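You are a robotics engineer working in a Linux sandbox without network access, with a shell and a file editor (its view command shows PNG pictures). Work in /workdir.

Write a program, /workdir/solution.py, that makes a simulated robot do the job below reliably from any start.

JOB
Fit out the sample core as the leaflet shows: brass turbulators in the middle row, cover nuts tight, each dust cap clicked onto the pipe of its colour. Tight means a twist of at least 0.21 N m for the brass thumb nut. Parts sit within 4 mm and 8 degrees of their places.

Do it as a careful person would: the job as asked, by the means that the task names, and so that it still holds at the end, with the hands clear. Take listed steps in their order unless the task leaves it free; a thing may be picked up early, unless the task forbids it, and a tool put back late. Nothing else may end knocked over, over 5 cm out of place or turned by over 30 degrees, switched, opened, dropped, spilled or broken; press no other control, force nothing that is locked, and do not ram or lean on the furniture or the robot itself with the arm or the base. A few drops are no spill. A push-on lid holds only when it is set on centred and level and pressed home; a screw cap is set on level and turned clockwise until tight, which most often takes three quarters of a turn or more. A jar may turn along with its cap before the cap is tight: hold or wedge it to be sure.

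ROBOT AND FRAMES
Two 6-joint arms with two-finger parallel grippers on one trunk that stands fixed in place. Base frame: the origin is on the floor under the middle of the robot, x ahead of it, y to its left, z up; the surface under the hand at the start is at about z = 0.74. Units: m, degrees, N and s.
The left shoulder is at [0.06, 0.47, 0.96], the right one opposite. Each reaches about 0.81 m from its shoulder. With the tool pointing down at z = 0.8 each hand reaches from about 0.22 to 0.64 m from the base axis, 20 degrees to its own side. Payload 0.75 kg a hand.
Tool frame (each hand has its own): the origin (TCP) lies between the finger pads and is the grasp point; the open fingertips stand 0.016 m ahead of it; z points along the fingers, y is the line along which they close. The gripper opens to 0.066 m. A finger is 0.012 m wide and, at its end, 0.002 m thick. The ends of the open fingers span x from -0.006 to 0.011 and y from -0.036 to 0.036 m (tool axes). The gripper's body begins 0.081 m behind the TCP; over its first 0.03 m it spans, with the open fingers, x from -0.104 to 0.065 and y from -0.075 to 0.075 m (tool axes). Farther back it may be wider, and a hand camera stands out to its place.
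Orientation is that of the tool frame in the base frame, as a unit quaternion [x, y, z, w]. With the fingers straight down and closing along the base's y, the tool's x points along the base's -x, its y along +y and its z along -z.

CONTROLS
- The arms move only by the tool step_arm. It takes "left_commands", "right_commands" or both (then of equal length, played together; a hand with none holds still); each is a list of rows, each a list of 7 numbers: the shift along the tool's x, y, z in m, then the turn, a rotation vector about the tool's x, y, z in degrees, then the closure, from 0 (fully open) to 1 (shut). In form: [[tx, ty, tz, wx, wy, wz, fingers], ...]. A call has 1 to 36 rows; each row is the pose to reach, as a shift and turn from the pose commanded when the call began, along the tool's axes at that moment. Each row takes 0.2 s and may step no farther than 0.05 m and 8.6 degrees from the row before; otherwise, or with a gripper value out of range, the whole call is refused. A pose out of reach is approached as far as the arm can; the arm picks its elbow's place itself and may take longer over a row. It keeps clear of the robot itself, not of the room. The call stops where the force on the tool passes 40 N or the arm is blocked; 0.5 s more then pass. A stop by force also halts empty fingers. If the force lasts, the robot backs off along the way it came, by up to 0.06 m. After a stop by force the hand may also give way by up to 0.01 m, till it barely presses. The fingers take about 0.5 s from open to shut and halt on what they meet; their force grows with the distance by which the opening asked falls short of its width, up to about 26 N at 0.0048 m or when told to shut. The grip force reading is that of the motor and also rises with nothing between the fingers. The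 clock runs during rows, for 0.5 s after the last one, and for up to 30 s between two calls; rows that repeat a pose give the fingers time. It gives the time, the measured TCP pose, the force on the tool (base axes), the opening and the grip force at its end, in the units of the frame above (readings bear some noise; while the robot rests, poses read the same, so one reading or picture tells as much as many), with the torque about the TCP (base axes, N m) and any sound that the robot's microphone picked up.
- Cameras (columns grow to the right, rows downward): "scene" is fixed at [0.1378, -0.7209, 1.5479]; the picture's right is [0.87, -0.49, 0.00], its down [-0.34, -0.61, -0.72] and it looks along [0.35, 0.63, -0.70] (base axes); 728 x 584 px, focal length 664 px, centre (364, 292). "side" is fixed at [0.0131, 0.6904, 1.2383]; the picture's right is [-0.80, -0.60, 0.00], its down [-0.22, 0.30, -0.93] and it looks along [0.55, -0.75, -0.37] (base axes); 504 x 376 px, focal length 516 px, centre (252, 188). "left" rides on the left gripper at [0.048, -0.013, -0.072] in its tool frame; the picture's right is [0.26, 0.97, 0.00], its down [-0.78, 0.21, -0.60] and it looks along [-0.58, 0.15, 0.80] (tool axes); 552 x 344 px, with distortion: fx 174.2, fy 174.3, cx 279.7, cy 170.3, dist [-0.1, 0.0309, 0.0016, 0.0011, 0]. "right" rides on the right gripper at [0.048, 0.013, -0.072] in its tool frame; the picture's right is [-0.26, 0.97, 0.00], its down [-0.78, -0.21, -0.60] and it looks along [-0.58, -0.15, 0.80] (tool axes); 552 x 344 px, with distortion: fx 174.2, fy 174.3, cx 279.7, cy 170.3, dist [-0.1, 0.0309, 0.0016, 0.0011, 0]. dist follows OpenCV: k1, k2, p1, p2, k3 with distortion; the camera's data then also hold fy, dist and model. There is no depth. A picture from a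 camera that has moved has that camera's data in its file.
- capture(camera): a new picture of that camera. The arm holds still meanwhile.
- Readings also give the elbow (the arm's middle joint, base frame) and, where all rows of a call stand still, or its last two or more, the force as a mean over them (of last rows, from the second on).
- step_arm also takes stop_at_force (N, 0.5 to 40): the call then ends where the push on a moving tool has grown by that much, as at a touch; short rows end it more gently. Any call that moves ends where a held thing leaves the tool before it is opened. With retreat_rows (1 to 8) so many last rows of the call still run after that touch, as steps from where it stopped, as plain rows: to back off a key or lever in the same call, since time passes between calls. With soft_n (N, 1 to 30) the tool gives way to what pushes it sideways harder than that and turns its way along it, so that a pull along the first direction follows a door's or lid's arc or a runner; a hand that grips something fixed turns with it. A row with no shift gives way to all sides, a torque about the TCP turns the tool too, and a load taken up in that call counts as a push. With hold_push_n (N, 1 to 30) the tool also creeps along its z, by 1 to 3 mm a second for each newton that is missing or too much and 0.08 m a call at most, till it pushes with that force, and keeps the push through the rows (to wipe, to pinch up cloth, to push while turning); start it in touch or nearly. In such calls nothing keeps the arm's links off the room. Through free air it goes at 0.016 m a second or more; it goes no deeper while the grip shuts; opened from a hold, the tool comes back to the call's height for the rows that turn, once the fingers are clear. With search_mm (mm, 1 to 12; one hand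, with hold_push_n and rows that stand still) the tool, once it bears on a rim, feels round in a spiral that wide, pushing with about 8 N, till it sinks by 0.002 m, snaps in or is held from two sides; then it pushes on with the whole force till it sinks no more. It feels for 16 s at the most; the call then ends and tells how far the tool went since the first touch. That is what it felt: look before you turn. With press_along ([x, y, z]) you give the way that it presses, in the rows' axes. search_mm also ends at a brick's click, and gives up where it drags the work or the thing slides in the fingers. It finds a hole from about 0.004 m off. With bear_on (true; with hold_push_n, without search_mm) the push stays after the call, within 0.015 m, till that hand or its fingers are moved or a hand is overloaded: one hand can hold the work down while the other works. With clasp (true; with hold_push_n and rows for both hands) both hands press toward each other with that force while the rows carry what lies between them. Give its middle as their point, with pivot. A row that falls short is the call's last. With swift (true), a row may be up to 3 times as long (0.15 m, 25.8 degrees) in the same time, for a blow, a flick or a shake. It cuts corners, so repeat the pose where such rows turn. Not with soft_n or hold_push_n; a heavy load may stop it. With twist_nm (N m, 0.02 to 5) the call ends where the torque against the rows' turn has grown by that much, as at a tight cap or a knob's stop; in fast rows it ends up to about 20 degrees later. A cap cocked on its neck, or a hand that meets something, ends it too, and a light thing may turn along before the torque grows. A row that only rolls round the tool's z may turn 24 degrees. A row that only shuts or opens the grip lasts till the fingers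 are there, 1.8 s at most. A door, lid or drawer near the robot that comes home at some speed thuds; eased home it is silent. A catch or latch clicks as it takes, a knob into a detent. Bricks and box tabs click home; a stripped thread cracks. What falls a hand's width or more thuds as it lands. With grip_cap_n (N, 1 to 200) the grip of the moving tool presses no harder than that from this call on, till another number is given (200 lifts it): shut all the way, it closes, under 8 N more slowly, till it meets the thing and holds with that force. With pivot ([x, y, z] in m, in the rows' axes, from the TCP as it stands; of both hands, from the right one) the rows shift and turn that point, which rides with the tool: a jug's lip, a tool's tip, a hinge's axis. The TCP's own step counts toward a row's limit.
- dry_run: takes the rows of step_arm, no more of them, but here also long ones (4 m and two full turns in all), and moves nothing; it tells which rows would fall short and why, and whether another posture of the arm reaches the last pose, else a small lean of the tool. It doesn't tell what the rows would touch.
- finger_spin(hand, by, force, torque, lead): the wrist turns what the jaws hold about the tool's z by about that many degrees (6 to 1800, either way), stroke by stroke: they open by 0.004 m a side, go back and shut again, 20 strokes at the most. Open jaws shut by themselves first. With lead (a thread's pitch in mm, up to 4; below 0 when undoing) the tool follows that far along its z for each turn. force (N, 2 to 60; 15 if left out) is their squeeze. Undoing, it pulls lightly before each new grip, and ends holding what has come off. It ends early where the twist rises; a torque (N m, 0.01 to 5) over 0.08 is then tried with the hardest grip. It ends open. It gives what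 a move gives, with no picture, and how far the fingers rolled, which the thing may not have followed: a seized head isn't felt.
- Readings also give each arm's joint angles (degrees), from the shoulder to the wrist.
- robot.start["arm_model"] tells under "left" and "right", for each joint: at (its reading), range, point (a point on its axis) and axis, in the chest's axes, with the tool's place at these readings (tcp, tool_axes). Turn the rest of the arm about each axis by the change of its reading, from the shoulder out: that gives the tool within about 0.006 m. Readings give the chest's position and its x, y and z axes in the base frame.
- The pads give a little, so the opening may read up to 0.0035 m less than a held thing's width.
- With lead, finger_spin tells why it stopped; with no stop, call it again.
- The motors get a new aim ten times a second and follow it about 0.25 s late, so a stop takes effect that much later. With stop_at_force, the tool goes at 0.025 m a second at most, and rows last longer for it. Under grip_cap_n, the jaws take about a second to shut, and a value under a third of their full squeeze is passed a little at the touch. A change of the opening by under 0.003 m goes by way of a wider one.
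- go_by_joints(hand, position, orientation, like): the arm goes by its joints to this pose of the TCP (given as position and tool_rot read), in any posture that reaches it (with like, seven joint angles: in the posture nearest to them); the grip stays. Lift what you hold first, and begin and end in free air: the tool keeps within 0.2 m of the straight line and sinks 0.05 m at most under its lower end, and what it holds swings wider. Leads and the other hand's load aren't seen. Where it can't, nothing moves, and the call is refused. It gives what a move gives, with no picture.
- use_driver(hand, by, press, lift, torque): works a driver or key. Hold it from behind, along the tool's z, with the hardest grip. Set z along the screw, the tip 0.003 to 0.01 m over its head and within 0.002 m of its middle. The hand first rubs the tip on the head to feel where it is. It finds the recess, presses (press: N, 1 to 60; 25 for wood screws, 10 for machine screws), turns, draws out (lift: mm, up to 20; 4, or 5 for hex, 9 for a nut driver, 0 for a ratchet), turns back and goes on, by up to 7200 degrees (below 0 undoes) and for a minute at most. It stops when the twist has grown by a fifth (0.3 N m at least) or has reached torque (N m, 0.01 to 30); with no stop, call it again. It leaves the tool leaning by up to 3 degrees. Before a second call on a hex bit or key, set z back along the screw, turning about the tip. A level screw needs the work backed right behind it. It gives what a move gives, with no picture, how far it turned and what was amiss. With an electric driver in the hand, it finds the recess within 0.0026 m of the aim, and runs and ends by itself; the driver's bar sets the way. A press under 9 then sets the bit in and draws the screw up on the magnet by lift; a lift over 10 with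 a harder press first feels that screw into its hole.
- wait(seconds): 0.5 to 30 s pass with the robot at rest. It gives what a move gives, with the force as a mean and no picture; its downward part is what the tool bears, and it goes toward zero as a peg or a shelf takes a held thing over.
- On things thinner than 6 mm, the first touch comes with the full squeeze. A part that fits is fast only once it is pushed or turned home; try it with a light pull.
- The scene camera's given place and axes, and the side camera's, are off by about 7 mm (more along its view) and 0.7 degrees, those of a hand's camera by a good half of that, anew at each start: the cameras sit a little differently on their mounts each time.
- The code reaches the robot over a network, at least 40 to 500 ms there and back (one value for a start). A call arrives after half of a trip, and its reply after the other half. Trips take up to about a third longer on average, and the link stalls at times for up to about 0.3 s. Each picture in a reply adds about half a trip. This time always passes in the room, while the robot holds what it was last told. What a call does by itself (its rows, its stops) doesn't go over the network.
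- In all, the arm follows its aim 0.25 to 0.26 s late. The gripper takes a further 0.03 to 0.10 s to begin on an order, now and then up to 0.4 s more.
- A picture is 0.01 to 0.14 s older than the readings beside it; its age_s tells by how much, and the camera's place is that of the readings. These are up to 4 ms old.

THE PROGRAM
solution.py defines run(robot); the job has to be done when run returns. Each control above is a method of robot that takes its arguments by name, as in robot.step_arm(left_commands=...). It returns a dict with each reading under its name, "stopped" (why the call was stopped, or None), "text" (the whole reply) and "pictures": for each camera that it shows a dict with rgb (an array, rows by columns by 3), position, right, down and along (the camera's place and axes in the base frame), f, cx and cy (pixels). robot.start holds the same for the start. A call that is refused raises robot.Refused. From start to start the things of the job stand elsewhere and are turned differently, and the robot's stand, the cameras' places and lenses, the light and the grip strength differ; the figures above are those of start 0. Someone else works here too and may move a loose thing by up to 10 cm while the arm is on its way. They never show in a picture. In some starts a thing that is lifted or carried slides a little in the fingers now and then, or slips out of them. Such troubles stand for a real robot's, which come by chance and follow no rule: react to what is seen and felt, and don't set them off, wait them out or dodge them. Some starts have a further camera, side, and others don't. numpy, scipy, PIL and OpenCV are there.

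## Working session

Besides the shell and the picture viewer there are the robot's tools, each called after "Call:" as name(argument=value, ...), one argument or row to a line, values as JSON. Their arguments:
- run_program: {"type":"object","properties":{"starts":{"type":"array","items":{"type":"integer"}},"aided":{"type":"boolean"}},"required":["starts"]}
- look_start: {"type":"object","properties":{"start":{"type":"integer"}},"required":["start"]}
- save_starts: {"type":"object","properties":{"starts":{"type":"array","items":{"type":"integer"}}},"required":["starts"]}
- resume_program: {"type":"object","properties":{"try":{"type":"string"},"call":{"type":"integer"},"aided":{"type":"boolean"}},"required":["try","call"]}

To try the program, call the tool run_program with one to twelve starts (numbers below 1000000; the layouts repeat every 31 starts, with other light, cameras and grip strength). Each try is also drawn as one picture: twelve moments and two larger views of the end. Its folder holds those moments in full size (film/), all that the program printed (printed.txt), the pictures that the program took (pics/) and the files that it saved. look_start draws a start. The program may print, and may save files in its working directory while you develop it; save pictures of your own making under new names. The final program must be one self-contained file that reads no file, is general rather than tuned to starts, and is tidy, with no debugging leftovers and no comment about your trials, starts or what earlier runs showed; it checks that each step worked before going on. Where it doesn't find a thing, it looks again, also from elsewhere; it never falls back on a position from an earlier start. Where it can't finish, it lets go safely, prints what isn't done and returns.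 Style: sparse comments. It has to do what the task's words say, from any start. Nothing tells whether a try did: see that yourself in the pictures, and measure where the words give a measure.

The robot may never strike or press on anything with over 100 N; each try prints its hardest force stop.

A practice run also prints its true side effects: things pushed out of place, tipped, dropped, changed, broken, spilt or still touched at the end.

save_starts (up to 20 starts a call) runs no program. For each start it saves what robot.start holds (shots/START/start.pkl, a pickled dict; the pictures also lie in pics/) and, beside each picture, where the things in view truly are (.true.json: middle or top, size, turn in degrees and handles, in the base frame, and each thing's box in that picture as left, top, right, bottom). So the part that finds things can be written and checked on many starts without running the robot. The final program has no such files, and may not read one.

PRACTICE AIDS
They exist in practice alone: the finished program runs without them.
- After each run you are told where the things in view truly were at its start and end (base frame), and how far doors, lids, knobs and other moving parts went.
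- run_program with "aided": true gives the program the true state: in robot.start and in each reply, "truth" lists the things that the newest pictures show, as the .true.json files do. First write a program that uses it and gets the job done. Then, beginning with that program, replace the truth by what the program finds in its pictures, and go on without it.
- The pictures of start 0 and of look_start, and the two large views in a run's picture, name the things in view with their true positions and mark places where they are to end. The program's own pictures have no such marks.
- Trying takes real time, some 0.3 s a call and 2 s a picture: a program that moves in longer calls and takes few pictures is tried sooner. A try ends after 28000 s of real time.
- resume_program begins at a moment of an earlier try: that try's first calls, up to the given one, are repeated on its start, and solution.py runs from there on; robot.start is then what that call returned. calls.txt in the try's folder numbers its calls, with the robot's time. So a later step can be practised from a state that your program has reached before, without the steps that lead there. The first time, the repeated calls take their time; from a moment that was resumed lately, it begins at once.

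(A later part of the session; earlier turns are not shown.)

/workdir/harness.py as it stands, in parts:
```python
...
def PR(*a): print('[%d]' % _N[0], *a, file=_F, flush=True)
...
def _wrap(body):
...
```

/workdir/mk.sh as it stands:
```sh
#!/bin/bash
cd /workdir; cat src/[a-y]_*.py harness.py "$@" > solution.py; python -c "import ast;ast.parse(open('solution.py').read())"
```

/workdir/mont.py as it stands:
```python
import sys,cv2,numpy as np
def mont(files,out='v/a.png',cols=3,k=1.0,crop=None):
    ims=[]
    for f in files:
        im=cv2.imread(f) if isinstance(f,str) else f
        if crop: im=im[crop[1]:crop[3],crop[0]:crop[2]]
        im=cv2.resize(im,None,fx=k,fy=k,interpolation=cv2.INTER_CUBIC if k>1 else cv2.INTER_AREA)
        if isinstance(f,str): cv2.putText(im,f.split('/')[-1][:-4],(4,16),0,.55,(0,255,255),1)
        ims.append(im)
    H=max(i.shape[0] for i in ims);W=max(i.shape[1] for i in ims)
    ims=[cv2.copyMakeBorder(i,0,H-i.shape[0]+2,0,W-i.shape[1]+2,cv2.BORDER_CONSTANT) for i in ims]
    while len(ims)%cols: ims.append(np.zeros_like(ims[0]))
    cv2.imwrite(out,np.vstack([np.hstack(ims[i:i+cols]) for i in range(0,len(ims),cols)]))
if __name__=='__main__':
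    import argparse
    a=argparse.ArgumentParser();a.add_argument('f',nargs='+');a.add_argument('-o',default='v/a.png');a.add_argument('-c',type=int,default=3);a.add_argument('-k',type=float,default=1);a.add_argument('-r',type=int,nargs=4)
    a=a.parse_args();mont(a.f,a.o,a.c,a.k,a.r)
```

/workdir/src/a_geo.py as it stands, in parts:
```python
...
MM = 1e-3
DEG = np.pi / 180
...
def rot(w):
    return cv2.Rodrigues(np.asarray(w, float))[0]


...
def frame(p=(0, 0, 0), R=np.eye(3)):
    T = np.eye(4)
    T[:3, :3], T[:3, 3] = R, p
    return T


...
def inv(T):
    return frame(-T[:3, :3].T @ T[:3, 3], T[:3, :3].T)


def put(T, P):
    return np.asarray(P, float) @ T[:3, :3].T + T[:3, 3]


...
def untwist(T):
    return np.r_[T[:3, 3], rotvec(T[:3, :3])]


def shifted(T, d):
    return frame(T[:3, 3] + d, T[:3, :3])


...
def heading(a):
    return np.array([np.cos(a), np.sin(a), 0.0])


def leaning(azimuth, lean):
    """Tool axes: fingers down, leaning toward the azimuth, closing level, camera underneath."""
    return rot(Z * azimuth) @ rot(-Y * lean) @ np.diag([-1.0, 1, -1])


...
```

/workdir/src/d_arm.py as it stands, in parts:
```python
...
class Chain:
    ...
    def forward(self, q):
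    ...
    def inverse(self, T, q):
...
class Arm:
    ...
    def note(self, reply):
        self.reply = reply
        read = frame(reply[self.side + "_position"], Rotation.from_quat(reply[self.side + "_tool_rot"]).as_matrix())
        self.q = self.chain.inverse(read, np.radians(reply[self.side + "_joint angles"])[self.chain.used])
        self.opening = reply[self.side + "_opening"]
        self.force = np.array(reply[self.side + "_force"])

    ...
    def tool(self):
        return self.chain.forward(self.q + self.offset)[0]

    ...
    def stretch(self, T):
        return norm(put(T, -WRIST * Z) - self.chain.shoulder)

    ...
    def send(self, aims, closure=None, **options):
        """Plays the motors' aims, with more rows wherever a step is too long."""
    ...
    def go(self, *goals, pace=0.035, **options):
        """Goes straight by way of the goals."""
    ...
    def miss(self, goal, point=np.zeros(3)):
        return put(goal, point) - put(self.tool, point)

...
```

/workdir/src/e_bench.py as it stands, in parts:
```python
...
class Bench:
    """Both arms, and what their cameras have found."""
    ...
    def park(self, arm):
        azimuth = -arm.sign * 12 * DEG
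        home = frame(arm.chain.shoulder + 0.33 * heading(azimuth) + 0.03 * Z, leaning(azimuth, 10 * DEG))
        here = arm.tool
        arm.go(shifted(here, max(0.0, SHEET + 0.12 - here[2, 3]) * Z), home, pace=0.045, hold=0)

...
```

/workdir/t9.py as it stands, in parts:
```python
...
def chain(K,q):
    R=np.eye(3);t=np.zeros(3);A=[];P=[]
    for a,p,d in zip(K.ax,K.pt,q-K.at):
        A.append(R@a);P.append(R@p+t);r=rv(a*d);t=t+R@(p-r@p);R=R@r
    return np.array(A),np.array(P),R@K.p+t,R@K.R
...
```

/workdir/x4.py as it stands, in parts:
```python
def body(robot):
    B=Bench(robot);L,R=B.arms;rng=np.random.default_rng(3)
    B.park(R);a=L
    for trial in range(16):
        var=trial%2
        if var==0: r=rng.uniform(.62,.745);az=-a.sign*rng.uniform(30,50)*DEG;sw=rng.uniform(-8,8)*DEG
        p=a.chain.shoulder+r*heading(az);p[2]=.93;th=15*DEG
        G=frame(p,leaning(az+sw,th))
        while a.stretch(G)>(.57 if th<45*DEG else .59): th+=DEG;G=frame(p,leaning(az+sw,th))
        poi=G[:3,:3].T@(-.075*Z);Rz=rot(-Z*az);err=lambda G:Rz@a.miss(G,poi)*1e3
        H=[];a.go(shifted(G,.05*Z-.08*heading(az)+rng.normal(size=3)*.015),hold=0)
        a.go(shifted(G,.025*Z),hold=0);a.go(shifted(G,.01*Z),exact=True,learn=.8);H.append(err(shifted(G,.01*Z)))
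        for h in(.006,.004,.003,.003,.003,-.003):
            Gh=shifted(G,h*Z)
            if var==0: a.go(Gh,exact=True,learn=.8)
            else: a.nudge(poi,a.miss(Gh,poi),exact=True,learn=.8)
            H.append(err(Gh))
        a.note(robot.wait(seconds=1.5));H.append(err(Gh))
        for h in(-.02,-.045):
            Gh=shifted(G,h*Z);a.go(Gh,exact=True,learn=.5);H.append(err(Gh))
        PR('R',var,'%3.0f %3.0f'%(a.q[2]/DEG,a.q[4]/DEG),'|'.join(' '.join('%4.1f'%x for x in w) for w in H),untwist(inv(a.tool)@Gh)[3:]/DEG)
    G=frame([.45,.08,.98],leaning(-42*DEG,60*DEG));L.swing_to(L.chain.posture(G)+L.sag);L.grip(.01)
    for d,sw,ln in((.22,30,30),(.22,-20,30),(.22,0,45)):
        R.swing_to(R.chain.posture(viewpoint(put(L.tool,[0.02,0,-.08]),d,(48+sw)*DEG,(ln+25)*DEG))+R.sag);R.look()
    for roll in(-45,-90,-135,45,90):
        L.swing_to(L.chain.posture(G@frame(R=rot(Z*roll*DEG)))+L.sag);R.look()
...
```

```bash
cd /workdir; sed -n '/^def body/,$p' runs/009_start0/solution.py | cut -c1-260; grep -c . runs/009_start0/log.txt; grep -v ' mv ' runs/009_start0/log.txt | cut -c1-200 | head -40
```

```text
def body(robot):
    B=Bench(robot);L,R=B.arms;D=[]
    B.park(R);B.calibrate(L)
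    B.regard(L,B.core[:3,3],.17,0,40*DEG);L.send([L.aim]*10)
    T0=None
    def step(tag,aims):
        nonlocal T0
        L.send(aims);Tr=L.tool;Ta=L.chain.forward(L.aim+L.offset)[0];v=L.look();Tc=L.tool
        f=refine(v,core_model,inv(v.pose)@B.core,sigmas(.02,.2),(2.5,1.5,1.5));Tv=B.core@inv(f.T)@inv(L.mount)
        L.note(robot.wait(seconds=.5));Tw=L.tool
        if T0 is None:T0=(Ta,Tc)
        Rz=rot(-Z*L.bearing(B.core[:3,3]))
        d=lambda A,B:np.r_[Rz@(A[:3,3]-B[:3,3])*1e3,Rz@rotvec(A[:3,:3]@B[:3,:3].T)/DEG]
        PR('S',tag,' '.join('|'+' '.join('%5.2f'%x for x in w) for w in(d(Ta,T0[0])[[1,5]],d(Tc,T0[1]),d(Tv,Tc),d(Tr,Tc),d(Tw,Tc))))
    for i in range(2):step('still',[L.aim])
    for sg in(1,-1):
        for i in range(10):step('waist',[L.aim+sg*.07*DEG*np.eye(6)[0]])
    t=heading(L.bearing(B.core[:3,3])+np.pi/2)
    for i in range(10):step('tang ',[L.chain.inverse(shifted(L.chain.forward(L.aim)[0],-.0005*t),L.aim)])
    for i in range(6):
        far=L.chain.inverse(shifted(L.chain.forward(L.aim)[0],.02*t),L.aim);step('loop ',[far,far,(far+L.aim)/2,L.aim,L.aim,L.aim])
run=_wrap(body)
88
[25] S still | 0.00  0.00 | 0.00  0.00  0.00  0.00  0.00  0.00 | 0.29 -0.26 -0.05 -0.00  0.01  0.01 | 0.97 -0.83  0.71 -0.08 -0.06 -0.10 | 1.10 -0.50  0.99 -0.06 -0.17  0.02
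[28] S still | 0.00  0.00 |-0.06  0.08  0.57 -0.00 -0.05  0.01 | 0.27 -0.21  0.00  0.00  0.01  0.02 | 1.15 -0.59  0.62 -0.06 -0.12  0.01 | 0.64 -0.42  1.13 -0.06 -0.12  0.01
[31] S waist |-0.82 -0.07 | 0.25  0.11  0.95  0.01 -0.11  0.01 |-0.05 -0.12  0.24 -0.01  0.02  0.04 | 0.40 -0.37  0.94 -0.08 -0.06  0.01 | 0.34 -0.58  1.43 -0.11 -0.08  0.11
[34] S waist |-1.64 -0.14 | 0.11  0.41  1.72  0.03 -0.16  0.03 | 0.11 -0.28  0.15 -0.07 -0.00  0.02 | 0.49 -0.89  0.96 -0.13 -0.03  0.10 | 0.76 -0.74  1.36 -0.13 -0.03  0.09
[37] S waist |-2.46 -0.21 | 0.23  0.37  2.77  0.07 -0.26  0.03 | 0.13 -0.25  0.03 -0.00  0.02  0.02 | 0.79 -0.56  0.71 -0.17 -0.09 -0.08 | 1.08 -0.69  1.31 -0.17 -0.09 -0.08
[40] S waist |-3.28 -0.28 | 0.33 -0.56  3.78  0.06 -0.34  0.06 | 0.29 -0.30 -0.02  0.02  0.04  0.05 | 0.84 -0.77  0.68 -0.14 -0.11  0.02 | 0.85 -0.93  1.09 -0.11 -0.10 -0.09
[43] S waist |-4.10 -0.35 | 0.65 -1.70  4.45  0.08 -0.40  0.07 | 0.09 -0.19  0.02 -0.03  0.02  0.03 | 0.66 -0.65  0.70 -0.05 -0.01  0.05 | 0.69 -0.79  1.20 -0.06 -0.18 -0.12
[46] S waist |-4.92 -0.42 | 0.77 -2.82  5.14  0.04 -0.47  0.08 | 0.07 -0.22  0.06 -0.00  0.04  0.01 | 0.56 -0.57  0.69 -0.07 -0.08  0.02 | 0.57 -0.72  1.19 -0.07 -0.07  0.02
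[49] S waist |-5.74 -0.49 | 0.88 -4.11  5.86  0.00 -0.55 -0.34 | 0.06 -0.18  0.04 -0.00  0.02  0.03 | 0.42 -0.60  0.89  0.00 -0.07  0.01 | 0.57 -0.73  1.39  0.00 -0.07  0.01
[52] S waist |-6.56 -0.56 | 0.77 -4.15  6.42 -0.00 -0.60 -0.36 | 0.30 -0.30  0.17 -0.00  0.03  0.02 | 0.83 -0.82  0.82  0.01 -0.03  0.03 | 0.86 -0.95  1.22 -0.04 -0.17  0.01
[55] S waist |-7.38 -0.63 | 1.02 -4.61  6.96  0.01 -0.62 -0.36 | 0.10 -0.07  0.24  0.00 -0.03  0.02 | 0.74 -0.48  0.88 -0.06 -0.14  0.01 | 0.83 -0.69  1.38 -0.06 -0.14  0.01
[58] S waist |-8.20 -0.70 | 1.08 -4.96  7.83  0.00 -0.68 -0.40 | 0.21  0.03  0.09  0.02  0.00  0.04 | 0.69 -0.15  0.71 -0.05 -0.09  0.04 | 0.70 -0.29  1.21 -0.03 -0.13 -0.00
[61] S waist |-7.38 -0.63 | 1.39 -4.82  8.54  0.01 -0.75 -0.42 | 0.07 -0.28  0.03  0.01  0.02  0.03 | 0.63 -0.76  0.70 -0.04 -0.05  0.02 | 0.70 -0.83  1.10 -0.04 -0.05  0.02
[64] S waist |-6.56 -0.56 | 1.41 -4.97  9.08 -0.01 -0.79 -0.42 | 0.08 -0.23  0.05 -0.00  0.03  0.02 | 0.76 -0.89  0.75 -0.02 -0.02  0.01 | 0.70 -0.86  0.97 -0.09 -0.05 -0.13
[67] S waist |-5.74 -0.49 | 1.37 -5.04  9.32  0.00 -0.81 -0.51 | 0.06 -0.27  0.12 -0.05  0.04  0.02 | 0.68 -0.97  0.81 -0.03  0.01  0.11 | 0.61 -0.94  0.93 -0.10 -0.02 -0.04
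[70] S waist |-4.92 -0.42 | 1.29 -5.00  9.62 -0.00 -0.81 -0.52 | 0.10 -0.20  0.09 -0.04  0.07  0.03 | 0.61 -0.91  0.73 -0.09 -0.02 -0.02 | 0.53 -0.56  1.03 -0.15 -0.17 -0.04
[73] S waist |-4.10 -0.35 | 1.18 -4.11  9.99 -0.02 -0.86 -0.52 | 0.32 -0.19  0.33 -0.01  0.04  0.04 | 0.80 -0.69  1.06 -0.14 -0.12 -0.04 | 0.86 -0.62  1.36 -0.14 -0.12 -0.04
[76] S waist |-3.28 -0.28 | 1.48 -3.16 10.65 -0.04 -0.91 -0.50 | 0.14 -0.13  0.27  0.02  0.00  0.03 | 0.64 -0.73  1.11 -0.12 -0.08 -0.07 | 0.70 -0.49  1.39 -0.11 -0.19  0.05
[79] S waist |-2.46 -0.21 | 1.54 -2.92 11.09 -0.05 -0.93 -0.48 | 0.15 -0.07  0.32 -0.01  0.04  0.02 | 0.63 -0.59  1.06 -0.10 -0.17  0.03 | 0.56 -0.53  1.16 -0.10 -0.17  0.03
[82] S waist |-1.64 -0.14 | 0.77 -0.90 10.98  0.25 -0.75 -0.10 | 0.37 -0.34  0.09 -0.00  0.05  0.04 | 0.88 -0.84  1.04 -0.13 -0.05  0.02 | 0.87 -0.70  1.24 -0.13 -0.05  0.02
[85] S waist |-0.82 -0.07 | 1.61 -0.93 12.24  0.17 -1.02 -0.13 | 0.02 -0.36 -0.37  0.01  0.13  0.02 |-0.04 -0.75  0.08 -0.06  0.22  0.05 | 0.62 -0.61  0.66 -0.05 -0.06  0.01
[88] S waist | 0.00  0.00 | 1.50 -0.33 11.66  0.16 -1.04 -0.14 | 0.15 -0.14  0.10 -0.03  0.05  0.01 | 0.54 -0.66  0.95 -0.04 -0.05  0.02 | 0.52 -0.38  0.65 -0.04 -0.05  0.02
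[91] S tang  |-0.49  0.00 | 1.26 -0.10 11.53  0.16 -1.02 -0.12 | 0.18 -0.13  0.04 -0.02  0.03 -0.01 | 0.69 -0.54  0.68 -0.03 -0.07 -0.00 | 0.60 -0.34  0.68 -0.03 -0.07 -0.00
[94] S tang  |-0.98  0.00 | 1.17  0.13 11.52  0.16 -1.01 -0.10 | 0.13 -0.22 -0.00 -0.01  0.02  0.02 | 0.62 -0.50  0.69 -0.03 -0.08 -0.02 | 0.62 -0.50  0.69 -0.03 -0.08 -0.02
[97] S tang  |-1.47  0.01 | 1.17  0.29 11.56  0.22 -1.03 -0.11 | 0.07 -0.26  0.09 -0.01  0.03  0.02 | 0.61 -0.53  0.75 -0.10 -0.06 -0.01 | 0.63 -0.63  0.83 -0.08 -0.17  0.11
[100] S tang  |-1.96  0.01 | 1.19  0.14 11.80  0.23 -1.06 -0.12 | 0.12 -0.17  0.10 -0.03  0.03  0.03 | 0.60 -0.49  0.70 -0.05 -0.12  0.02 | 0.68 -0.56  0.90 -0.05 -0.12  0.02
[103] S tang  |-2.45  0.01 | 1.29  0.07 12.05  0.23 -1.09 -0.12 | 0.10 -0.19  0.08 -0.03  0.04  0.02 | 0.58 -0.49  0.75 -0.06 -0.09  0.03 | 0.68 -0.83  1.05 -0.06 -0.09  0.03
[106] S tang  |-2.93  0.01 | 1.17 -0.36 12.05  0.22 -1.10 -0.03 | 0.20 -0.09  0.19 -0.02  0.01  0.03 | 0.75 -0.63  1.05 -0.14 -0.13 -0.11 | 0.76 -0.71  1.02 -0.03 -0.19  0.06
[109] S tang  |-3.42  0.02 | 1.05 -0.67 11.95  0.22 -1.10 -0.05 | 0.17 -0.04  0.25 -0.01  0.01  0.03 | 0.81 -0.47  1.12 -0.03 -0.19  0.08 | 0.68 -0.62  1.02 -0.03 -0.19  0.08
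[112] S tang  |-3.91  0.02 | 0.99 -0.74 12.06  0.22 -1.11 -0.04 | 0.23 -0.13  0.29 -0.02  0.03  0.04 | 0.74 -0.61  0.93 -0.14 -0.12 -0.10 | 0.89 -0.75  1.33 -0.14 -0.12 -0.10
[115] S tang  |-4.40  0.02 | 1.27 -1.28 12.66  0.22 -1.18  0.01 | 0.14 -0.07  0.16 -0.02  0.09  0.02 | 0.63 -0.48  0.84 -0.14 -0.04 -0.14 | 0.58 -0.69  0.83 -0.14 -0.04 -0.14
[118] S tang  |-4.89  0.02 | 1.17 -1.84 12.65  0.22 -1.18  0.01 | 0.15  0.01  0.15 -0.03  0.06  0.01 | 0.62 -0.31  0.93 -0.07 -0.01 -0.00 | 0.64 -0.48  0.94 -0.14 -0.05 -0.14
[121] S loop  |-4.89  0.02 | 1.83 -2.34 14.25  0.22 -1.32  0.02 | 0.08 -0.21  0.23  0.01  0.06  0.02 | 0.51 -0.56  1.02 -0.13 -0.01 -0.03 | 0.67 -0.66  1.40 -0.06 -0.15 -0.06
[124] S loop  |-4.89  0.02 | 2.28 -2.25 15.55  0.22 -1.40 -0.03 | 0.07 -0.18  0.04  0.01  0.06  0.04 | 0.55 -0.53  0.60 -0.06 -0.07 -0.01 | 0.65 -0.75  0.81 -0.16 -0.12 -0.05
[127] S loop  |-4.89  0.02 | 2.53 -2.47 15.92  0.22 -1.45 -0.05 | 0.05 -0.15  0.08  0.02  0.08  0.04 | 0.54 -0.53  0.64 -0.16 -0.07 -0.04 | 0.62 -0.74  0.94 -0.16 -0.07 -0.04
[130] S loop  |-4.89  0.02 | 2.42 -1.82 16.04  0.22 -1.46 -0.03 | 0.21 -0.10  0.13  0.03  0.04  0.03 | 0.74 -0.35  0.83 -0.17 -0.06 -0.06 | 0.60 -0.49  0.73 -0.17 -0.06 -0.06
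[133] S loop  |-4.89  0.02 | 2.20 -2.92 15.68  0.23 -1.42 -0.01 | 0.24 -0.27  0.22  0.02  0.04  0.02 | 0.57 -0.72  1.18 -0.16 -0.10 -0.07 | 0.44 -0.88  0.98 -0.13 -0.08 -0.17
[136] S loop  |-4.89  0.02 | 1.78 -2.45 15.20  0.22 -1.36  0.00 | 0.35 -0.07  0.11 -0.00  0.05  0.02 | 1.00 -0.55  0.86 -0.08 -0.07  0.00 | 0.96 -0.91  0.96 -0.16 -0.16 -0.08
```

```bash
cd /workdir; cat > x6.py <<'EOF'
BAND=np.array([.13,.85,.25,.08,.08,.08])*DEG
def creep(a,dqs,kick=True,hold=1):
    at=np.zeros(6);aim=a.aim;aims=[]
    for d in dqs:
        mv=np.abs(d-at)>a.DEAD;way=np.where(mv,np.sign(d-at),a.way)
        aim=aim+mv*(d-at)+(way-a.way)*BAND;a.way=way;at=np.where(mv,d,at);aims.append(aim)
    if kick: aims=aims[:-1]+[aims[-1]+np.array([0,0,0,0,0,1.1*DEG]),aims[-1]]
    a.send(aims+[aim]*hold)
def nudge(a,point,shift,slack=2*MM):
    T,axes,points=a.chain.forward(a.q+a.offset);J=np.cross(axes[:3],put(T,point)-points[:3]).T;dq=np.linalg.solve(J,shift)
    if dq[1]*a.way[1]<0:
        level=np.insert(np.linalg.solve(J[:2,::2],shift[:2]),1,0);dq=level if abs(J[2]@level-shift[2])<slack else dq
    return np.r_[dq,0,0,0]
def body(robot):
    B=Bench(robot);L,R=B.arms;rng=np.random.default_rng(3)
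    B.park(R);a=L
    for trial in range(21):
        var=trial%3
        if var==0: r=rng.uniform(.62,.745);az=-a.sign*rng.uniform(30,50)*DEG;sw=rng.uniform(-8,8)*DEG
        p=a.chain.shoulder+r*heading(az);p[2]=.93;th=15*DEG
        G=frame(p,leaning(az+sw,th))
        while a.stretch(G)>(.57 if th<45*DEG else .59): th+=DEG;G=frame(p,leaning(az+sw,th))
        poi=G[:3,:3].T@(-.075*Z);Rz=rot(-Z*az);err=lambda G:Rz@a.miss(G,poi)*1e3
        H=[];a.go(shifted(G,.05*Z-.08*heading(az)+rng.normal(size=3)*.015),hold=0)
        a.go(shifted(G,.03*Z),shifted(G,.015*Z),pace=.02,hold=2);H.append(err(shifted(G,.015*Z)))
        for h in(.011,.008,.006,.0045,.003,-.003):
            Gh=shifted(G,h*Z);e=a.miss(Gh,poi);g=np.array([.75,.75,.8])
            if var==0: creep(a,[nudge(a,poi,e*g,4*MM)])
            elif var==1: creep(a,[a.chain.inverse(shifted(a.tool,e*g),a.q)-a.q])
            else:
                A=a.chain.forward(a.aim)[0];a.send([a.chain.inverse(shifted(A,e*g),a.aim)]*2)
            H.append(err(Gh))
        a.note(robot.wait(seconds=1.5));H.append(err(Gh))
        for h in(-.02,-.045):
            Gh=shifted(G,h*Z);e=a.miss(Gh,poi)
            if var<2: creep(a,[a.chain.inverse(shifted(a.tool,e*k/4),a.q)-a.q for k in(1,2,3,4)])
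            else: A=a.chain.forward(a.aim)[0];a.send([a.chain.inverse(shifted(A,e*k/4),a.aim) for k in(1,2,3,4,4)])
            H.append(err(Gh))
        PR('R',var,'%3.0f %3.0f'%(a.q[2]/DEG,a.q[4]/DEG),'|'.join(' '.join('%4.1f'%x for x in w) for w in H),untwist(inv(a.tool)@Gh)[3:]/DEG)
run=_wrap(body)
EOF
./mk.sh x6.py
```

```text
(no output)
```

Call:
run_program(
  starts=[0],
)

```text
start 0: the program ran to its end; ended at 367 s after 238 calls; force stops 0; side effects: none; picture: runs/014_start0/film.png
truly, at the start (base frame, m): steel turbulator middle [0.429, 0.25, 0.786], turned -86.0 degrees; steel turbulator middle [0.447, 0.172, 0.786], turned -77.0 degrees; steel turbulator middle [0.473, 0.261, 0.786], turned -68.0 degrees; steel turbulator middle [0.483, 0.222, 0.786], turned -86.0 degrees; steel turbulator middle [0.527, 0.232, 0.786], turned -77.0 degrees; steel turbulator middle [0.537, 0.194, 0.786], turned -68.0 degrees; steel turbulator middle [0.563, 0.282, 0.786], turned -86.0 degrees; steel turbulator middle [0.572, 0.243, 0.786], turned -77.0 degrees; brass turbulator middle [0.438, 0.211, 0.786], turned -68.0 degrees; brass turbulator middle [0.492, 0.183, 0.786], turned -86.0 degrees; brass turbulator middle [0.518, 0.271, 0.786], turned -77.0 degrees; header gasket middle [0.502, -0.328, 0.757], turned -75.0 degrees; header cover middle [0.675, -0.349, 0.765], turned -96.0 degrees; brass thumb nut middle [0.377, -0.04, 0.747], turned -120.0 degrees; brass thumb nut middle [0.282, -0.318, 0.747], turned -72.0 degrees; red dust cap middle [0.322, -0.043, 0.748], turned -20.0 degrees
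truly, at the end (base frame, m): steel turbulator middle [0.429, 0.25, 0.786], turned -86.0 degrees; steel turbulator middle [0.447, 0.172, 0.786], turned -77.0 degrees; steel turbulator middle [0.473, 0.261, 0.786], turned -68.0 degrees; steel turbulator middle [0.483, 0.222, 0.786], turned -86.0 degrees; steel turbulator middle [0.527, 0.232, 0.786], turned -77.0 degrees; steel turbulator middle [0.537, 0.194, 0.786], turned -68.0 degrees; steel turbulator middle [0.563, 0.282, 0.786], turned -86.0 degrees; steel turbulator middle [0.572, 0.243, 0.786], turned -77.0 degrees; brass turbulator middle [0.438, 0.211, 0.786], turned -68.0 degrees; brass turbulator middle [0.492, 0.183, 0.786], turned -86.0 degrees; brass turbulator middle [0.518, 0.271, 0.786], turned -77.0 degrees; header gasket middle [0.502, -0.328, 0.757], turned -75.0 degrees; header cover middle [0.675, -0.349, 0.765], turned -96.0 degrees; brass thumb nut middle [0.377, -0.04, 0.747], turned -120.0 degrees; brass thumb nut middle [0.282, -0.318, 0.747], turned -72.0 degrees; red dust cap middle [0.322, -0.043, 0.748], turned -20.0 degrees
```

```bash
cd /workdir; grep -h ' R ' runs/014_start0/log.txt | cut -d' ' -f3- | sort -s -k1,1 | cut -c1-200; tail -1 runs/014_start0/log.txt | cut -c1-100
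```

```text
0  54  56 -1.4 -0.5 -0.9| 1.3  0.1  2.5|-1.3  0.5 -2.7|-0.1  0.1  0.3|-1.5 -0.7  1.8| 1.1  1.3  1.3| 0.7 -0.7 -3.3| 0.2 -0.8 -3.5| 1.9  0.9  2.8|-0.6 -0.8  0.2 [ 0.14 -1.37  0.17]
0  52  43  0.7 -3.1  4.7|-1.8  1.3 -4.3|-1.0  1.1 -1.9|-0.3  0.1  0.2| 1.1  0.0  0.4| 0.1  0.3 -0.7| 0.1  0.1 -2.1|-0.2 -0.1 -2.3| 1.8 -0.6  3.5|-0.3  0.4  0.4 [ 0.26 -1.51 -0.02]
0  41  32 -1.3 -0.2 -14.6| 1.3 -0.4 13.3| 0.4  0.9  5.8| 1.0  0.2  8.0| 0.7 -0.3  0.4|-1.9  0.0 -6.4| 0.5 -0.1 -5.0| 0.4  0.0 -5.2|-0.3  0.7 -3.4| 0.9 -1.0 -0.2 [-0.11 -0.64 -0.06]
0  43  38  0.2 -0.4  3.1|-2.0 -0.1 -2.4| 0.1  1.0  2.3| 0.9 -0.9  2.6|-0.8 -0.4 -5.4|-1.1 -0.3 -4.5| 0.2  0.6  1.9| 0.3  0.9  2.8| 1.5  0.3  0.5| 1.1 -1.8  0.6 [ 0.05 -1.77  0.26]
0  53  44 -1.3 -1.2 -0.3| 0.2  0.8  2.8|-1.4 -0.4 -2.6| 0.4  0.1 -0.2|-0.1  0.3 -1.7| 0.2 -0.4 -0.7|-0.3 -0.3 -1.2|-0.5 -0.1 -1.1| 1.4  1.3  0.6| 0.2 -0.9 -0.9 [-0.06 -1.36  0.42]
0  45  36 -0.2 -0.6  2.6|-0.1 -0.0  1.3|-1.4  0.2 -3.0|-0.8  0.3 -1.8| 3.1 -0.8  2.8|-1.5 -0.1 -3.4|-0.9  0.8 -1.5|-1.0  0.9 -1.7| 1.4 -1.0  1.0| 0.3 -0.4  1.4 [ 0.31 -1.14  0.17]
0  53  45 -1.4  0.5 -0.1|-1.0 -0.7 -0.6|-0.4  0.1 -0.3| 1.7  0.9  0.9|-1.4 -0.9 -2.2|-0.1  0.2 -0.4|-0.3 -0.1 -1.6|-0.7 -0.1 -1.8| 1.9 -0.7  2.3|-0.0  1.4 -2.0 [-0.05 -1.25  0.58]
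1  58  53  1.0 -0.4  1.5|-0.9  0.3 -0.8|-1.0 -0.7  0.5|-0.3 -0.7  2.1|-0.4  0.7  1.2| 0.3  0.0  0.6|-0.5  0.1 -5.4|-0.2  0.1 -4.9| 0.0  0.3 -1.0| 0.7  0.0 -1.2 [0.03 0.11 0.1 ]
1  56  39 -1.4 -0.6 -1.2|-0.2  0.3  0.6| 1.1  0.1  2.3|-0.5 -0.9 -2.4| 0.1  0.5  0.5| 0.2  0.1 -0.6| 0.1 -0.2 -1.5| 0.1 -0.4 -1.2|-0.2  1.2 -0.3|-0.6  0.1 -0.6 [0.06 0.25 0.24]
1  43  30 -1.7 -0.8 -11.7|-0.9  0.1 -2.8|-0.8  0.5  1.6| 1.5 -0.1  6.1| 1.2 -0.1  3.6| 0.8 -0.3  0.2| 0.9 -0.3  1.9| 1.2  0.1  2.7|-1.8  0.5 -2.9| 1.1 -0.6  1.7 [ 0.1  -0.1   0.27]
1  48  33 -0.5  0.2  0.1|-1.3 -0.6 -5.0| 0.7 -0.0  4.9| 0.9 -0.2 -0.0|-1.0  0.0 -1.9| 0.7  0.5  0.8| 1.3  0.8  0.2| 1.4  0.8  0.6|-1.9 -1.4 -0.9| 0.1  0.9 -2.4 [0.08 0.33 0.  ]
1  57  40  1.2 -1.5  1.9|-2.1 -0.7 -1.6| 0.5  0.1  2.7|-0.1 -0.1 -2.3|-0.1  0.8 -0.5|-0.4  0.1 -0.9| 0.2 -0.5 -0.8| 0.2 -0.6 -0.3|-0.0  0.7 -2.1|-0.2 -0.6  0.1 [0.28 0.31 0.51]
1  47  34 -1.6 -0.2 -0.5| 1.4 -0.5  6.0|-0.5  0.2 -4.4| 0.9  0.4  3.1|-0.6 -0.5 -3.3|-0.3 -0.8 -2.2|-0.7  0.4  0.1| 0.1  0.6  1.7| 0.5 -0.8 -1.3|-0.8  0.6 -3.3 [0.06 0.16 0.21]
1  57  41 -0.0 -0.7  1.2|-0.1  0.7 -1.5| 1.0  0.2  2.4|-1.6  0.0 -2.3|-0.5  0.2  2.0| 0.3 -0.9  1.0| 0.6  1.3 -2.7| 0.9  1.4 -2.2|-1.0 -1.7 -3.4|-0.0  1.5  0.6 [0.11 0.04 0.15]
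2  59  51 -0.7  0.6  2.3|-0.7  0.7 -1.6| 0.4  0.8  1.3| 0.6  0.7 -0.2| 0.4 -0.0 -1.4|-0.3 -0.0 -2.7|-1.5 -0.1 -3.7|-1.3 -0.3 -2.9| 0.4 -0.3 -0.5| 0.8 -0.5  1.7 [ 0.17  0.42 -0.19]
2  56  39 -1.2  0.3  1.6| 0.8  0.8  2.7| 0.9  1.1 -0.0| 0.8  0.9 -1.9|-0.1  0.6 -1.1|-0.7  0.4 -3.0|-2.0  0.3 -4.3|-1.9  0.2 -3.3| 0.6 -0.5 -0.0|-0.2 -0.8  0.4 [-0.06  0.25 -0.1 ]
2  46  28 -2.1  0.4 -10.6| 1.6  0.2  9.8| 0.5  0.3 -2.1|-0.9  0.3 -6.9|-0.0  0.7  0.3|-0.4  0.7 -1.2|-0.3  0.7 -2.2| 0.1  0.3 -1.0|-0.9 -0.3 -6.8| 0.1 -0.8 -7.3 [ 0.21  1.69 -0.1 ]
2  47  34 -0.7  0.4  3.3| 0.3 -0.0  2.4| 0.2  0.1 -0.6| 0.9  0.0  1.2| 0.9  0.0 -0.1|-0.0  0.6 -3.6|-2.8  0.9 -6.8|-2.1  0.4 -5.6| 1.5  0.6  4.2|-0.1  0.6 -4.9 [-0.08  0.1  -0.16]
2  57  40 -1.8 -0.3 -1.9| 0.4 -0.3  3.0| 0.4 -0.3  0.4|-0.4 -0.5 -1.6|-0.3 -0.5 -1.3|-0.0 -1.2 -0.5| 0.8 -1.2 -0.9| 1.0 -1.1  0.3|-0.9 -1.4 -3.0|-1.0 -0.1 -0.0 [0.4  0.23 0.2 ]
2  48  33  0.5 -0.9  4.4| 0.6 -1.1  0.5|-0.3 -1.4 -1.5|-0.6 -2.0 -1.4| 0.2 -0.6  1.7| 0.2 -0.0  0.5| 0.4  0.0 -1.9| 0.3  0.2 -1.9|-1.0  0.4 -5.5|-0.1  0.3 -1.3 [ 0.19  0.19 -0.13]
2  57  41 -0.6 -0.2 -1.7|-0.2 -0.4 -0.1| 0.2 -0.2 -0.6| 0.0 -0.3 -1.0|-0.6  0.4  0.4| 0.1  0.8  1.7|-1.1  0.8 -3.2|-0.1  0.8 -1.5|-0.7  1.6 -2.5| 0.6  0.1  0.3 [-0.03  0.19 -0.07]
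[238] R 2  57  41 -0.6 -0.2 -1.7|-0.2 -0.4 -0.1| 0.2 -0.2 -0.6| 0.0 -0.3 -1.0|-0.6  0.4  0.4| 0.1  0
```

```bash
cd /workdir; cat > a1.py <<'EOF'
from dev import *
L=pickle.load(open('runs/014_start0/log.pkl','rb'))
M=[m for m in L['moves'] if m['side']=='left'][1:]
for tr in(0,6,9,15):
  for i in range(tr*10+1,tr*10+8):
    m,prev=M[i],M[i-1]
    print(m['n'],'%2d'%m['rows'],' | '.join('%5.2f %5.2f (%5.2f)'%((m['aim']-prev['aim'])[j]/DEG,(m['q']-m['q0'])[j]/DEG,(m['aim']-m['q'])[j]/DEG) for j in range(6)),m['F'])
EOF
python a1.py
```

```text
9  8 -1.42 -1.58 (-0.06) | 20.27 20.17 (-0.16) | -27.95 -28.00 (-0.59) |  0.74  1.24 (-0.21) |  8.13  7.42 ( 0.24) | -1.94 -2.56 ( 0.13) [ 1.1 -1.4  2.7]
10  3  0.29  0.07 ( 0.17) |  0.28  0.67 (-0.55) |  0.13 -0.10 (-0.36) |  0.00 -0.05 (-0.16) |  0.00  0.46 (-0.21) |  0.00  0.17 (-0.04) [-1.7  2.1  1.3]
11  3  0.00  0.09 ( 0.08) |  0.20  0.09 (-0.44) | -0.77 -0.44 (-0.69) |  0.00 -0.20 ( 0.05) |  0.00 -0.14 (-0.07) |  0.00  0.56 (-0.61) [-7.9  6.8 -1.4]
12  3 -0.29 -0.05 (-0.17) |  0.27  0.20 (-0.37) |  0.62  0.48 (-0.56) |  0.00  0.02 ( 0.02) |  0.00 -0.31 ( 0.23) |  0.00  0.00 (-0.61) [-5.5  3.2  0. ]
13  3  0.00  0.00 (-0.17) |  0.10  0.59 (-0.86) | -0.53 -0.53 (-0.55) |  0.00 -0.13 ( 0.15) |  0.00  0.01 ( 0.23) |  0.00 -0.45 (-0.16) [ 3.3 -2.7  1.9]
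14  3  0.31  0.07 ( 0.07) |  0.00 -0.07 (-0.79) |  0.74  0.17 ( 0.01) |  0.00  0.23 (-0.08) |  0.00  0.42 (-0.20) |  0.00  0.40 (-0.56) [ 1.7 -0.5  1.5]
15  3 -0.35 -0.17 (-0.11) |  0.57  0.16 (-0.39) | -0.87 -0.04 (-0.82) |  0.00  0.04 (-0.12) |  0.00 -0.11 (-0.09) |  0.00 -0.54 (-0.02) [-8.   6.2 -1.7]
75  8 -0.60 -0.59 (-0.13) | 24.29 22.57 (-0.92) | -34.82 -34.55 (-0.23) |  0.68  0.62 ( 0.08) | 10.54 10.36 (-0.49) | -0.95 -0.91 (-0.08) [ 4.4 -4.4  2.2]
76  3  0.00 -0.05 (-0.08) |  3.00  2.54 (-0.46) | -0.71  0.10 (-1.04) |  0.00  0.08 (-0.00) |  0.00 -0.53 ( 0.04) |  0.00  0.14 (-0.22) [-9.   7.   0.6]
77  3  0.29  0.11 ( 0.10) | -2.41 -0.09 (-2.78) |  0.60 -0.56 ( 0.12) |  0.00  0.00 (-0.00) |  0.00  0.39 (-0.35) |  0.00 -0.05 (-0.17) [-1.7  0.4 -1.7]
78  3 -0.31 -0.02 (-0.19) | -0.27  0.01 (-3.07) |  0.06  0.70 (-0.53) |  0.00 -0.22 ( 0.22) |  0.00 -0.57 ( 0.22) |  0.00  0.36 (-0.53) [ 12.3 -10.6  -0.5]
79  3  0.00 -0.07 (-0.11) | -0.41 -0.64 (-2.84) |  0.00  0.28 (-0.81) |  0.00  0.35 (-0.13) |  0.00 -0.05 ( 0.27) |  0.00 -0.73 ( 0.21) [ 11.8 -10.3   0.2]
80  3  0.28  0.01 ( 0.15) |  0.00 -0.02 (-2.82) | -0.64 -0.61 (-0.84) |  0.00 -0.09 (-0.04) |  0.00 -0.08 ( 0.35) |  0.00  0.49 (-0.28) [ 11.8 -10.6   0.1]
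81  3  0.00  0.09 ( 0.05) |  2.45  0.73 (-1.10) |  0.55 -0.53 ( 0.24) |  0.00 -0.52 ( 0.48) |  0.00  0.86 (-0.51) |  0.00  0.41 (-0.69) [-10.1   8.9  -0.4]
108  9 -1.81 -1.33 (-0.05) | 28.43 27.18 (-0.79) | -38.75 -39.45 ( 0.08) |  0.19 -0.15 (-0.09) | 11.91 12.84 (-0.58) | -0.52 -0.07 (-0.07) [-5.3  4.3  1. ]
109  3  0.28  0.02 ( 0.21) |  0.10  0.39 (-1.07) | -0.57 -0.89 ( 0.40) |  0.00 -0.04 (-0.05) |  0.00  0.20 (-0.78) |  0.00  0.14 (-0.21) [-9.4  8.5 -1.4]
110  3  0.00  0.11 ( 0.10) |  0.15  0.13 (-1.05) |  0.81  0.96 ( 0.25) |  0.00  0.01 (-0.06) |  0.00 -0.52 (-0.26) |  0.00 -0.25 ( 0.05) [ 2.7 -2.5  1.6]
111  3 -0.32 -0.12 (-0.10) |  0.00 -0.01 (-1.04) |  0.00  0.37 (-0.11) |  0.00 -0.27 ( 0.21) |  0.00 -0.20 (-0.07) |  0.00  0.58 (-0.54) [ 2.9 -2.7  1.2]
112  3  0.32  0.09 ( 0.13) |  0.04  0.03 (-1.02) | -0.68 -1.13 ( 0.33) |  0.00 -0.21 ( 0.42) |  0.00  0.73 (-0.80) |  0.00  0.05 (-0.59) [-6.1  6.5  0.7]
113  3  0.03  0.00 ( 0.15) |  0.47 -0.00 (-0.56) | -0.04  0.52 (-0.23) |  0.00  0.24 ( 0.18) |  0.00 -0.62 (-0.18) |  0.00 -0.60 ( 0.01) [-3.4  3.7  1.6]
114  3  0.01 -0.03 ( 0.20) |  0.73  0.97 (-0.79) | -0.10  0.13 (-0.45) |  0.00  0.41 (-0.23) |  0.00 -0.25 ( 0.07) |  0.00 -0.24 ( 0.26) [ 2.8 -1.5  2.9]
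174  6 -1.79 -1.80 (-0.17) | 16.64 14.22 (-0.49) | -23.46 -23.18 (-0.54) |  2.18  2.80 ( 0.25) |  8.45  8.43 ( 0.05) | -3.00 -3.79 (-0.21) [-4.6  3.6  0.9]
175  3  0.30  0.03 ( 0.10) |  0.09  0.33 (-0.72) |  0.00 -0.21 (-0.32) |  0.00  0.02 ( 0.23) |  0.00  0.11 (-0.06) |  0.00  0.18 (-0.39) [ 3.2 -3.3  2.4]
176  3  0.00  0.01 ( 0.09) |  0.13  0.08 (-0.67) | -0.53 -0.27 (-0.59) |  0.00  0.03 ( 0.20) |  0.00 -0.09 ( 0.03) |  0.00 -0.05 (-0.34) [-4.9  4.1 -0.1]
177  3  0.00  0.05 ( 0.03) |  0.21  0.05 (-0.51) |  0.67  0.44 (-0.35) |  0.00 -0.24 ( 0.44) |  0.00 -0.32 ( 0.35) |  0.00  0.34 (-0.68) [-2.2  0.5  0.6]
178  3 -0.28 -0.12 (-0.13) |  0.17  0.35 (-0.70) |  0.07 -0.08 (-0.20) |  0.00  0.24 ( 0.19) |  0.00  0.93 (-0.58) |  0.00 -0.45 (-0.23) [-9.5  9.4 -1.6]
179  3  0.31  0.02 ( 0.16) |  0.35  0.25 (-0.60) | -1.21 -0.92 (-0.49) |  0.00  0.13 ( 0.06) |  0.00 -0.32 (-0.26) |  0.00 -0.07 (-0.16) [-9.3  9.2 -0.5]
180  3  0.00  0.07 ( 0.09) |  0.59  0.87 (-0.88) |  0.00 -0.47 (-0.02) |  0.00  0.05 ( 0.02) |  0.00  0.24 (-0.50) |  0.00 -0.13 (-0.03) [-8.4  9.2  0. ]
```

```bash
cd /workdir; cat > x7.py <<'EOF'
def body(robot):
    B=Bench(robot);L,R=B.arms;a=L
    B.park(R)
    G=frame([.52,.06,.92],leaning(-42*DEG,15*DEG));a.go(shifted(G,.03*Z),G);a.note(robot.wait(seconds=3))
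    A0=a.aim.copy();D=[];E=np.eye(6)*DEG
    def st(tag,aims):
        a.send(aims);D.append((tag,(a.aim-A0)/DEG,(a.q-A0)/DEG,np.array(a.reply['left_joint angles'])[a.chain.used]-A0/DEG))
    for j in(5,4,3):
        for sg in(1,-1):
            for k in range(22): st('j%d'%j,[a.aim+sg*.1*E[j]])
    for j,amp in((5,1.1),(5,3),(4,1.1),(4,3)):
        for sg in(1,1,1,1,-1,-1,-1,-1):
            n=a.aim+sg*.2*E[4];st('kick%d %.0f'%(j,amp),[n+amp*E[j],n,n])
    _pk.dump(D,open('d.pkl','wb'))
run=_wrap(body)
EOF
./mk.sh x7.py
```

```text
(no output)
```

Call:
run_program(
  starts=[0],
)

```text
start 0: the program ran to its end; ended at 172 s after 173 calls; force stops 0; side effects: none; picture: runs/015_start0/film.png
truly, at the start (base frame, m): steel turbulator middle [0.429, 0.25, 0.786], turned -86.0 degrees; steel turbulator middle [0.447, 0.172, 0.786], turned -77.0 degrees; steel turbulator middle [0.473, 0.261, 0.786], turned -68.0 degrees; steel turbulator middle [0.483, 0.222, 0.786], turned -86.0 degrees; steel turbulator middle [0.527, 0.232, 0.786], turned -77.0 degrees; steel turbulator middle [0.537, 0.194, 0.786], turned -68.0 degrees; steel turbulator middle [0.563, 0.282, 0.786], turned -86.0 degrees; steel turbulator middle [0.572, 0.243, 0.786], turned -77.0 degrees; brass turbulator middle [0.438, 0.211, 0.786], turned -68.0 degrees; brass turbulator middle [0.492, 0.183, 0.786], turned -86.0 degrees; brass turbulator middle [0.518, 0.271, 0.786], turned -77.0 degrees; header gasket middle [0.502, -0.328, 0.757], turned -75.0 degrees; header cover middle [0.675, -0.349, 0.765], turned -96.0 degrees; brass thumb nut middle [0.377, -0.04, 0.747], turned -120.0 degrees; brass thumb nut middle [0.282, -0.318, 0.747], turned -72.0 degrees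; red dust cap middle [0.322, -0.043, 0.748], turned -20.0 degrees
truly, at the end (base frame, m): steel turbulator middle [0.429, 0.25, 0.786], turned -86.0 degrees; steel turbulator middle [0.447, 0.172, 0.786], turned -77.0 degrees; steel turbulator middle [0.473, 0.261, 0.786], turned -68.0 degrees; steel turbulator middle [0.483, 0.222, 0.786], turned -86.0 degrees; steel turbulator middle [0.527, 0.232, 0.786], turned -77.0 degrees; steel turbulator middle [0.537, 0.194, 0.786], turned -68.0 degrees; steel turbulator middle [0.563, 0.282, 0.786], turned -86.0 degrees; steel turbulator middle [0.572, 0.243, 0.786], turned -77.0 degrees; brass turbulator middle [0.438, 0.211, 0.786], turned -68.0 degrees; brass turbulator middle [0.492, 0.183, 0.786], turned -86.0 degrees; brass turbulator middle [0.518, 0.271, 0.786], turned -77.0 degrees; header gasket middle [0.502, -0.328, 0.757], turned -75.0 degrees; header cover middle [0.675, -0.349, 0.765], turned -96.0 degrees; brass thumb nut middle [0.377, -0.04, 0.747], turned -120.0 degrees; brass thumb nut middle [0.282, -0.318, 0.747], turned -72.0 degrees; red dust cap middle [0.322, -0.043, 0.748], turned -20.0 degrees
```

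```bash
cd /workdir; python -c "
from dev import *
D=pickle.load(open('runs/015_start0/d.pkl','rb'))
f=lambda x:' '.join('%3.0f'%(10*v) for v in x)
for tag in dict.fromkeys(d[0] for d in D):
    S=[d for d in D if d[0]==tag];j=int(tag[1]) if tag[0]=='j' else 4
    print(tag,'aim',f([d[1][j] for d in S]))
    for k in (range(6) if tag[0]=='j' else (1,2,4,5)):
        x=[d[3][k] for d in S]
        if np.ptp(x)>.15: print('   q%d '%k,f(x))
"
```

```text
j5 aim   1   2   3   4   5   6   7   8   9  10  11  12  13  14  15  16  17  18  19  20  21  22  21  20  19  18  17  16  15  14  13  12  11  10   9   8   7   6   5   4   3   2   1   0
   q2    3   3   5   6   6   6   6   7   7   7   7   7   7   7   7   7   7   7   7   7   7   7   7   8   8   8   8   4   4   4   4   5   5   5   5   5   5   6   6   6   6   5   5   5
   q3    0   0   0   0   0   0   0   0   0   0   0   0   0   0   0   0   0   0   0   0   0   0   0   0   0   0   2  -1  -1  -1  -1   1   1   1   1   0   0   0   0   0   0  -2  -2  -2
   q4    1   1  -2  -2  -2  -3  -3  -3  -3  -3  -3  -3  -3  -3  -3  -3  -3  -3  -3  -3  -3  -3  -3  -3  -3  -3  -3   0   0   0   0  -1  -1  -1  -1  -1  -1  -1  -1  -1  -1  -1  -1   0
   q5   -0  -0   3   3   3   3   6   6   6  10  10  10  10  13  13  13  17  17  17  17  21  21  21  21  21  21  16  17  17  17  17  11  11  11  11   8   8   8   7   7   7   4   4   4
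j4 aim   1   2   3   4   5   6   7   8   9  10  11  12  13  14  15  16  17  18  19  20  21  22  21  20  19  18  17  16  15  14  13  12  11  10   9   8   7   6   5   4   3   2   1   0
   q1   11  11  12  12  11  12  12  12  11  11  12  12  12  11  12  12  12  12  12  12  12  12  13  13  13  13  13  13  13  14  14  14  14  14  14  14  14  14  14  14  14  14  14  14
   q2    5   5   5   6   4   4   5   5  -1  -1  -1  -0   2  -5  -5  -6  -5  -5  -5  -5  -6  -6  -6  -6  -7  -6  -6  -6  -6  -6  -6  -6  -4  -3  -4  -3  -3   4   7   7   6   2   1   1
   q3   -2  -2  -2  -2   1   1   1   1  -1  -1   0   0   0   1   1  -1  -1  -1  -1  -2  -2  -2  -2  -2  -2  -2  -1  -1  -1  -1  -1  -1  -1  -1  -1   0   0   0   0   0   0   0   0   0
   q4    0   0   0   0   6   5   4   4  14  14  13  12  12  19  19  20  20  20  20  26  27  27  27  27  23  23  23  23  20  20  20  19  16  16  16  14  14   5   2   2   3   4   4   4
   q5    4   4   4   4  -0  -0  -0  -0  -0  -0  -0  -0  -0  -0  -0  -0  -0  -0  -0  -0  -0  -0  -0  -0  -0  -0  -0  -0  -0  -0  -0  -0  -0  -0  -0  -0  -0  -0  -0  -0  -0  -0  -0  -0
j3 aim   1   2   3   4   5   6   7   8   9  10  11  12  13  14  15  16  17  18  19  20  21  22  21  20  19  18  17  16  15  14  13  12  11  10   9   8   7   6   5   4   3   2   1   0
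   q2   -0   1   1  10  10  10  10  10   6   4   2   1   1   1   1  -0  -0  -0  -0  -0  -0  -0  -0   1  -0   7   9   9   9   1  -0  -0   7   8   8   8   8   8   8   8   7   7   7   7
   q3    0   0   0   4   4   4   4   4  10  10  10  10  10  10  15  15  15  15  15  20  21  21  21  21  21  17  18  18  18  14  15  15  11  11  11  11   7   7   7   7   3   3   3   3
   q4    4   4   4  -5  -5  -5  -5  -5   1   2   4   4   4   4   4   5   5   5   5   5   5   5   5   5   5  -2  -2  -2  -2   3   3   3  -3  -4  -4  -4  -4  -4  -4  -4  -4  -4  -3  -4
kick5 1 aim   2   4   6   8   6   4   2   0
   q2    3   2   1   2   1   9   9   2
   q4    4   7   8   8   8   0   0   4
   q5    3   4   2   2   3   2   1   1
kick5 3 aim   2   4   6   8   6   4   2   0
   q2    4   8   6   3  -0  -0   8   3
   q4    2   1   5   9   7   8  -2   0
   q5    2   3  -0   2   4   2   4   4
kick4 1 aim   2   4   6   8   6   4   2   0
   q2    4   2   6   4   7   3   7   6
   q4    1   5   9  14   6   8   6   3
kick4 3 aim   2   4   6   8   6   4   2   0
   q2   -5   6  12   5   5   1   7   7
   q4    9   3   2  13   8   8   0   1
```

```bash
cd /workdir; cat > x8.py <<'EOF'
def shift(a,d,rows=1,hold=1):
    A=a.chain.forward(a.aim)[0];d=A[:3,:3]@a.tool[:3,:3].T@d
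    a.send([a.chain.inverse(shifted(A,d*min(1,(k+1)/rows)),a.aim) for k in range(rows+hold)])
def body(robot):
    B=Bench(robot);L,R=B.arms;rng=np.random.default_rng(3)
    B.park(R);a=L
    for trial in range(24):
        var=trial%3
        if var==0: r=rng.uniform(.62,.745);az=-a.sign*rng.uniform(30,50)*DEG;sw=rng.uniform(-8,8)*DEG;low=trial%2
        p=a.chain.shoulder+r*heading(az);p[2]=.93;th=15*DEG
        G=frame(p,leaning(az+sw,th))
        while a.stretch(G)>(.57 if th<45*DEG else .59): th+=DEG;G=frame(p,leaning(az+sw,th))
        poi=G[:3,:3].T@(-.075*Z*(1-low));G=shifted(G,-.035*low*Z);Rz=rot(-Z*az);err=lambda G:Rz@a.miss(G,poi)*1e3
        sl=Z+[-.35,-.6,-.35][var]*heading(az)+.3*heading(az+np.pi/2)
        H=[];a.go(shifted(G,.05*Z-.08*heading(az)+rng.normal(size=3)*.015),hold=0)
        a.go(shifted(G,.04*sl),shifted(G,.022*sl),pace=.02,hold=1);H.append(err(shifted(G,.022*sl)))
        for h in(.012,.006,.002,0):
            Gh=shifted(G,h*sl);shift(a,a.miss(Gh,poi),rows=2 if h>.005 else 1,hold=3 if var==2 else 1);H.append(err(Gh))
        Gh=shifted(G,-.005*Z);shift(a,a.miss(Gh,poi),rows=2);H.append(err(Gh))
        for h in(-.02,-.04):
            Gh=shifted(G,h*Z);shift(a,a.miss(Gh,poi),rows=3);H.append(err(Gh))
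        PR('R',var,low,'%3.0f %3.0f'%(a.q[2]/DEG,a.q[4]/DEG),'|'.join(' '.join('%4.1f'%x for x in w) for w in H),untwist(inv(a.tool)@Gh)[3:]/DEG)
run=_wrap(body)
EOF
./mk.sh x8.py
```

```text
(no output)
```

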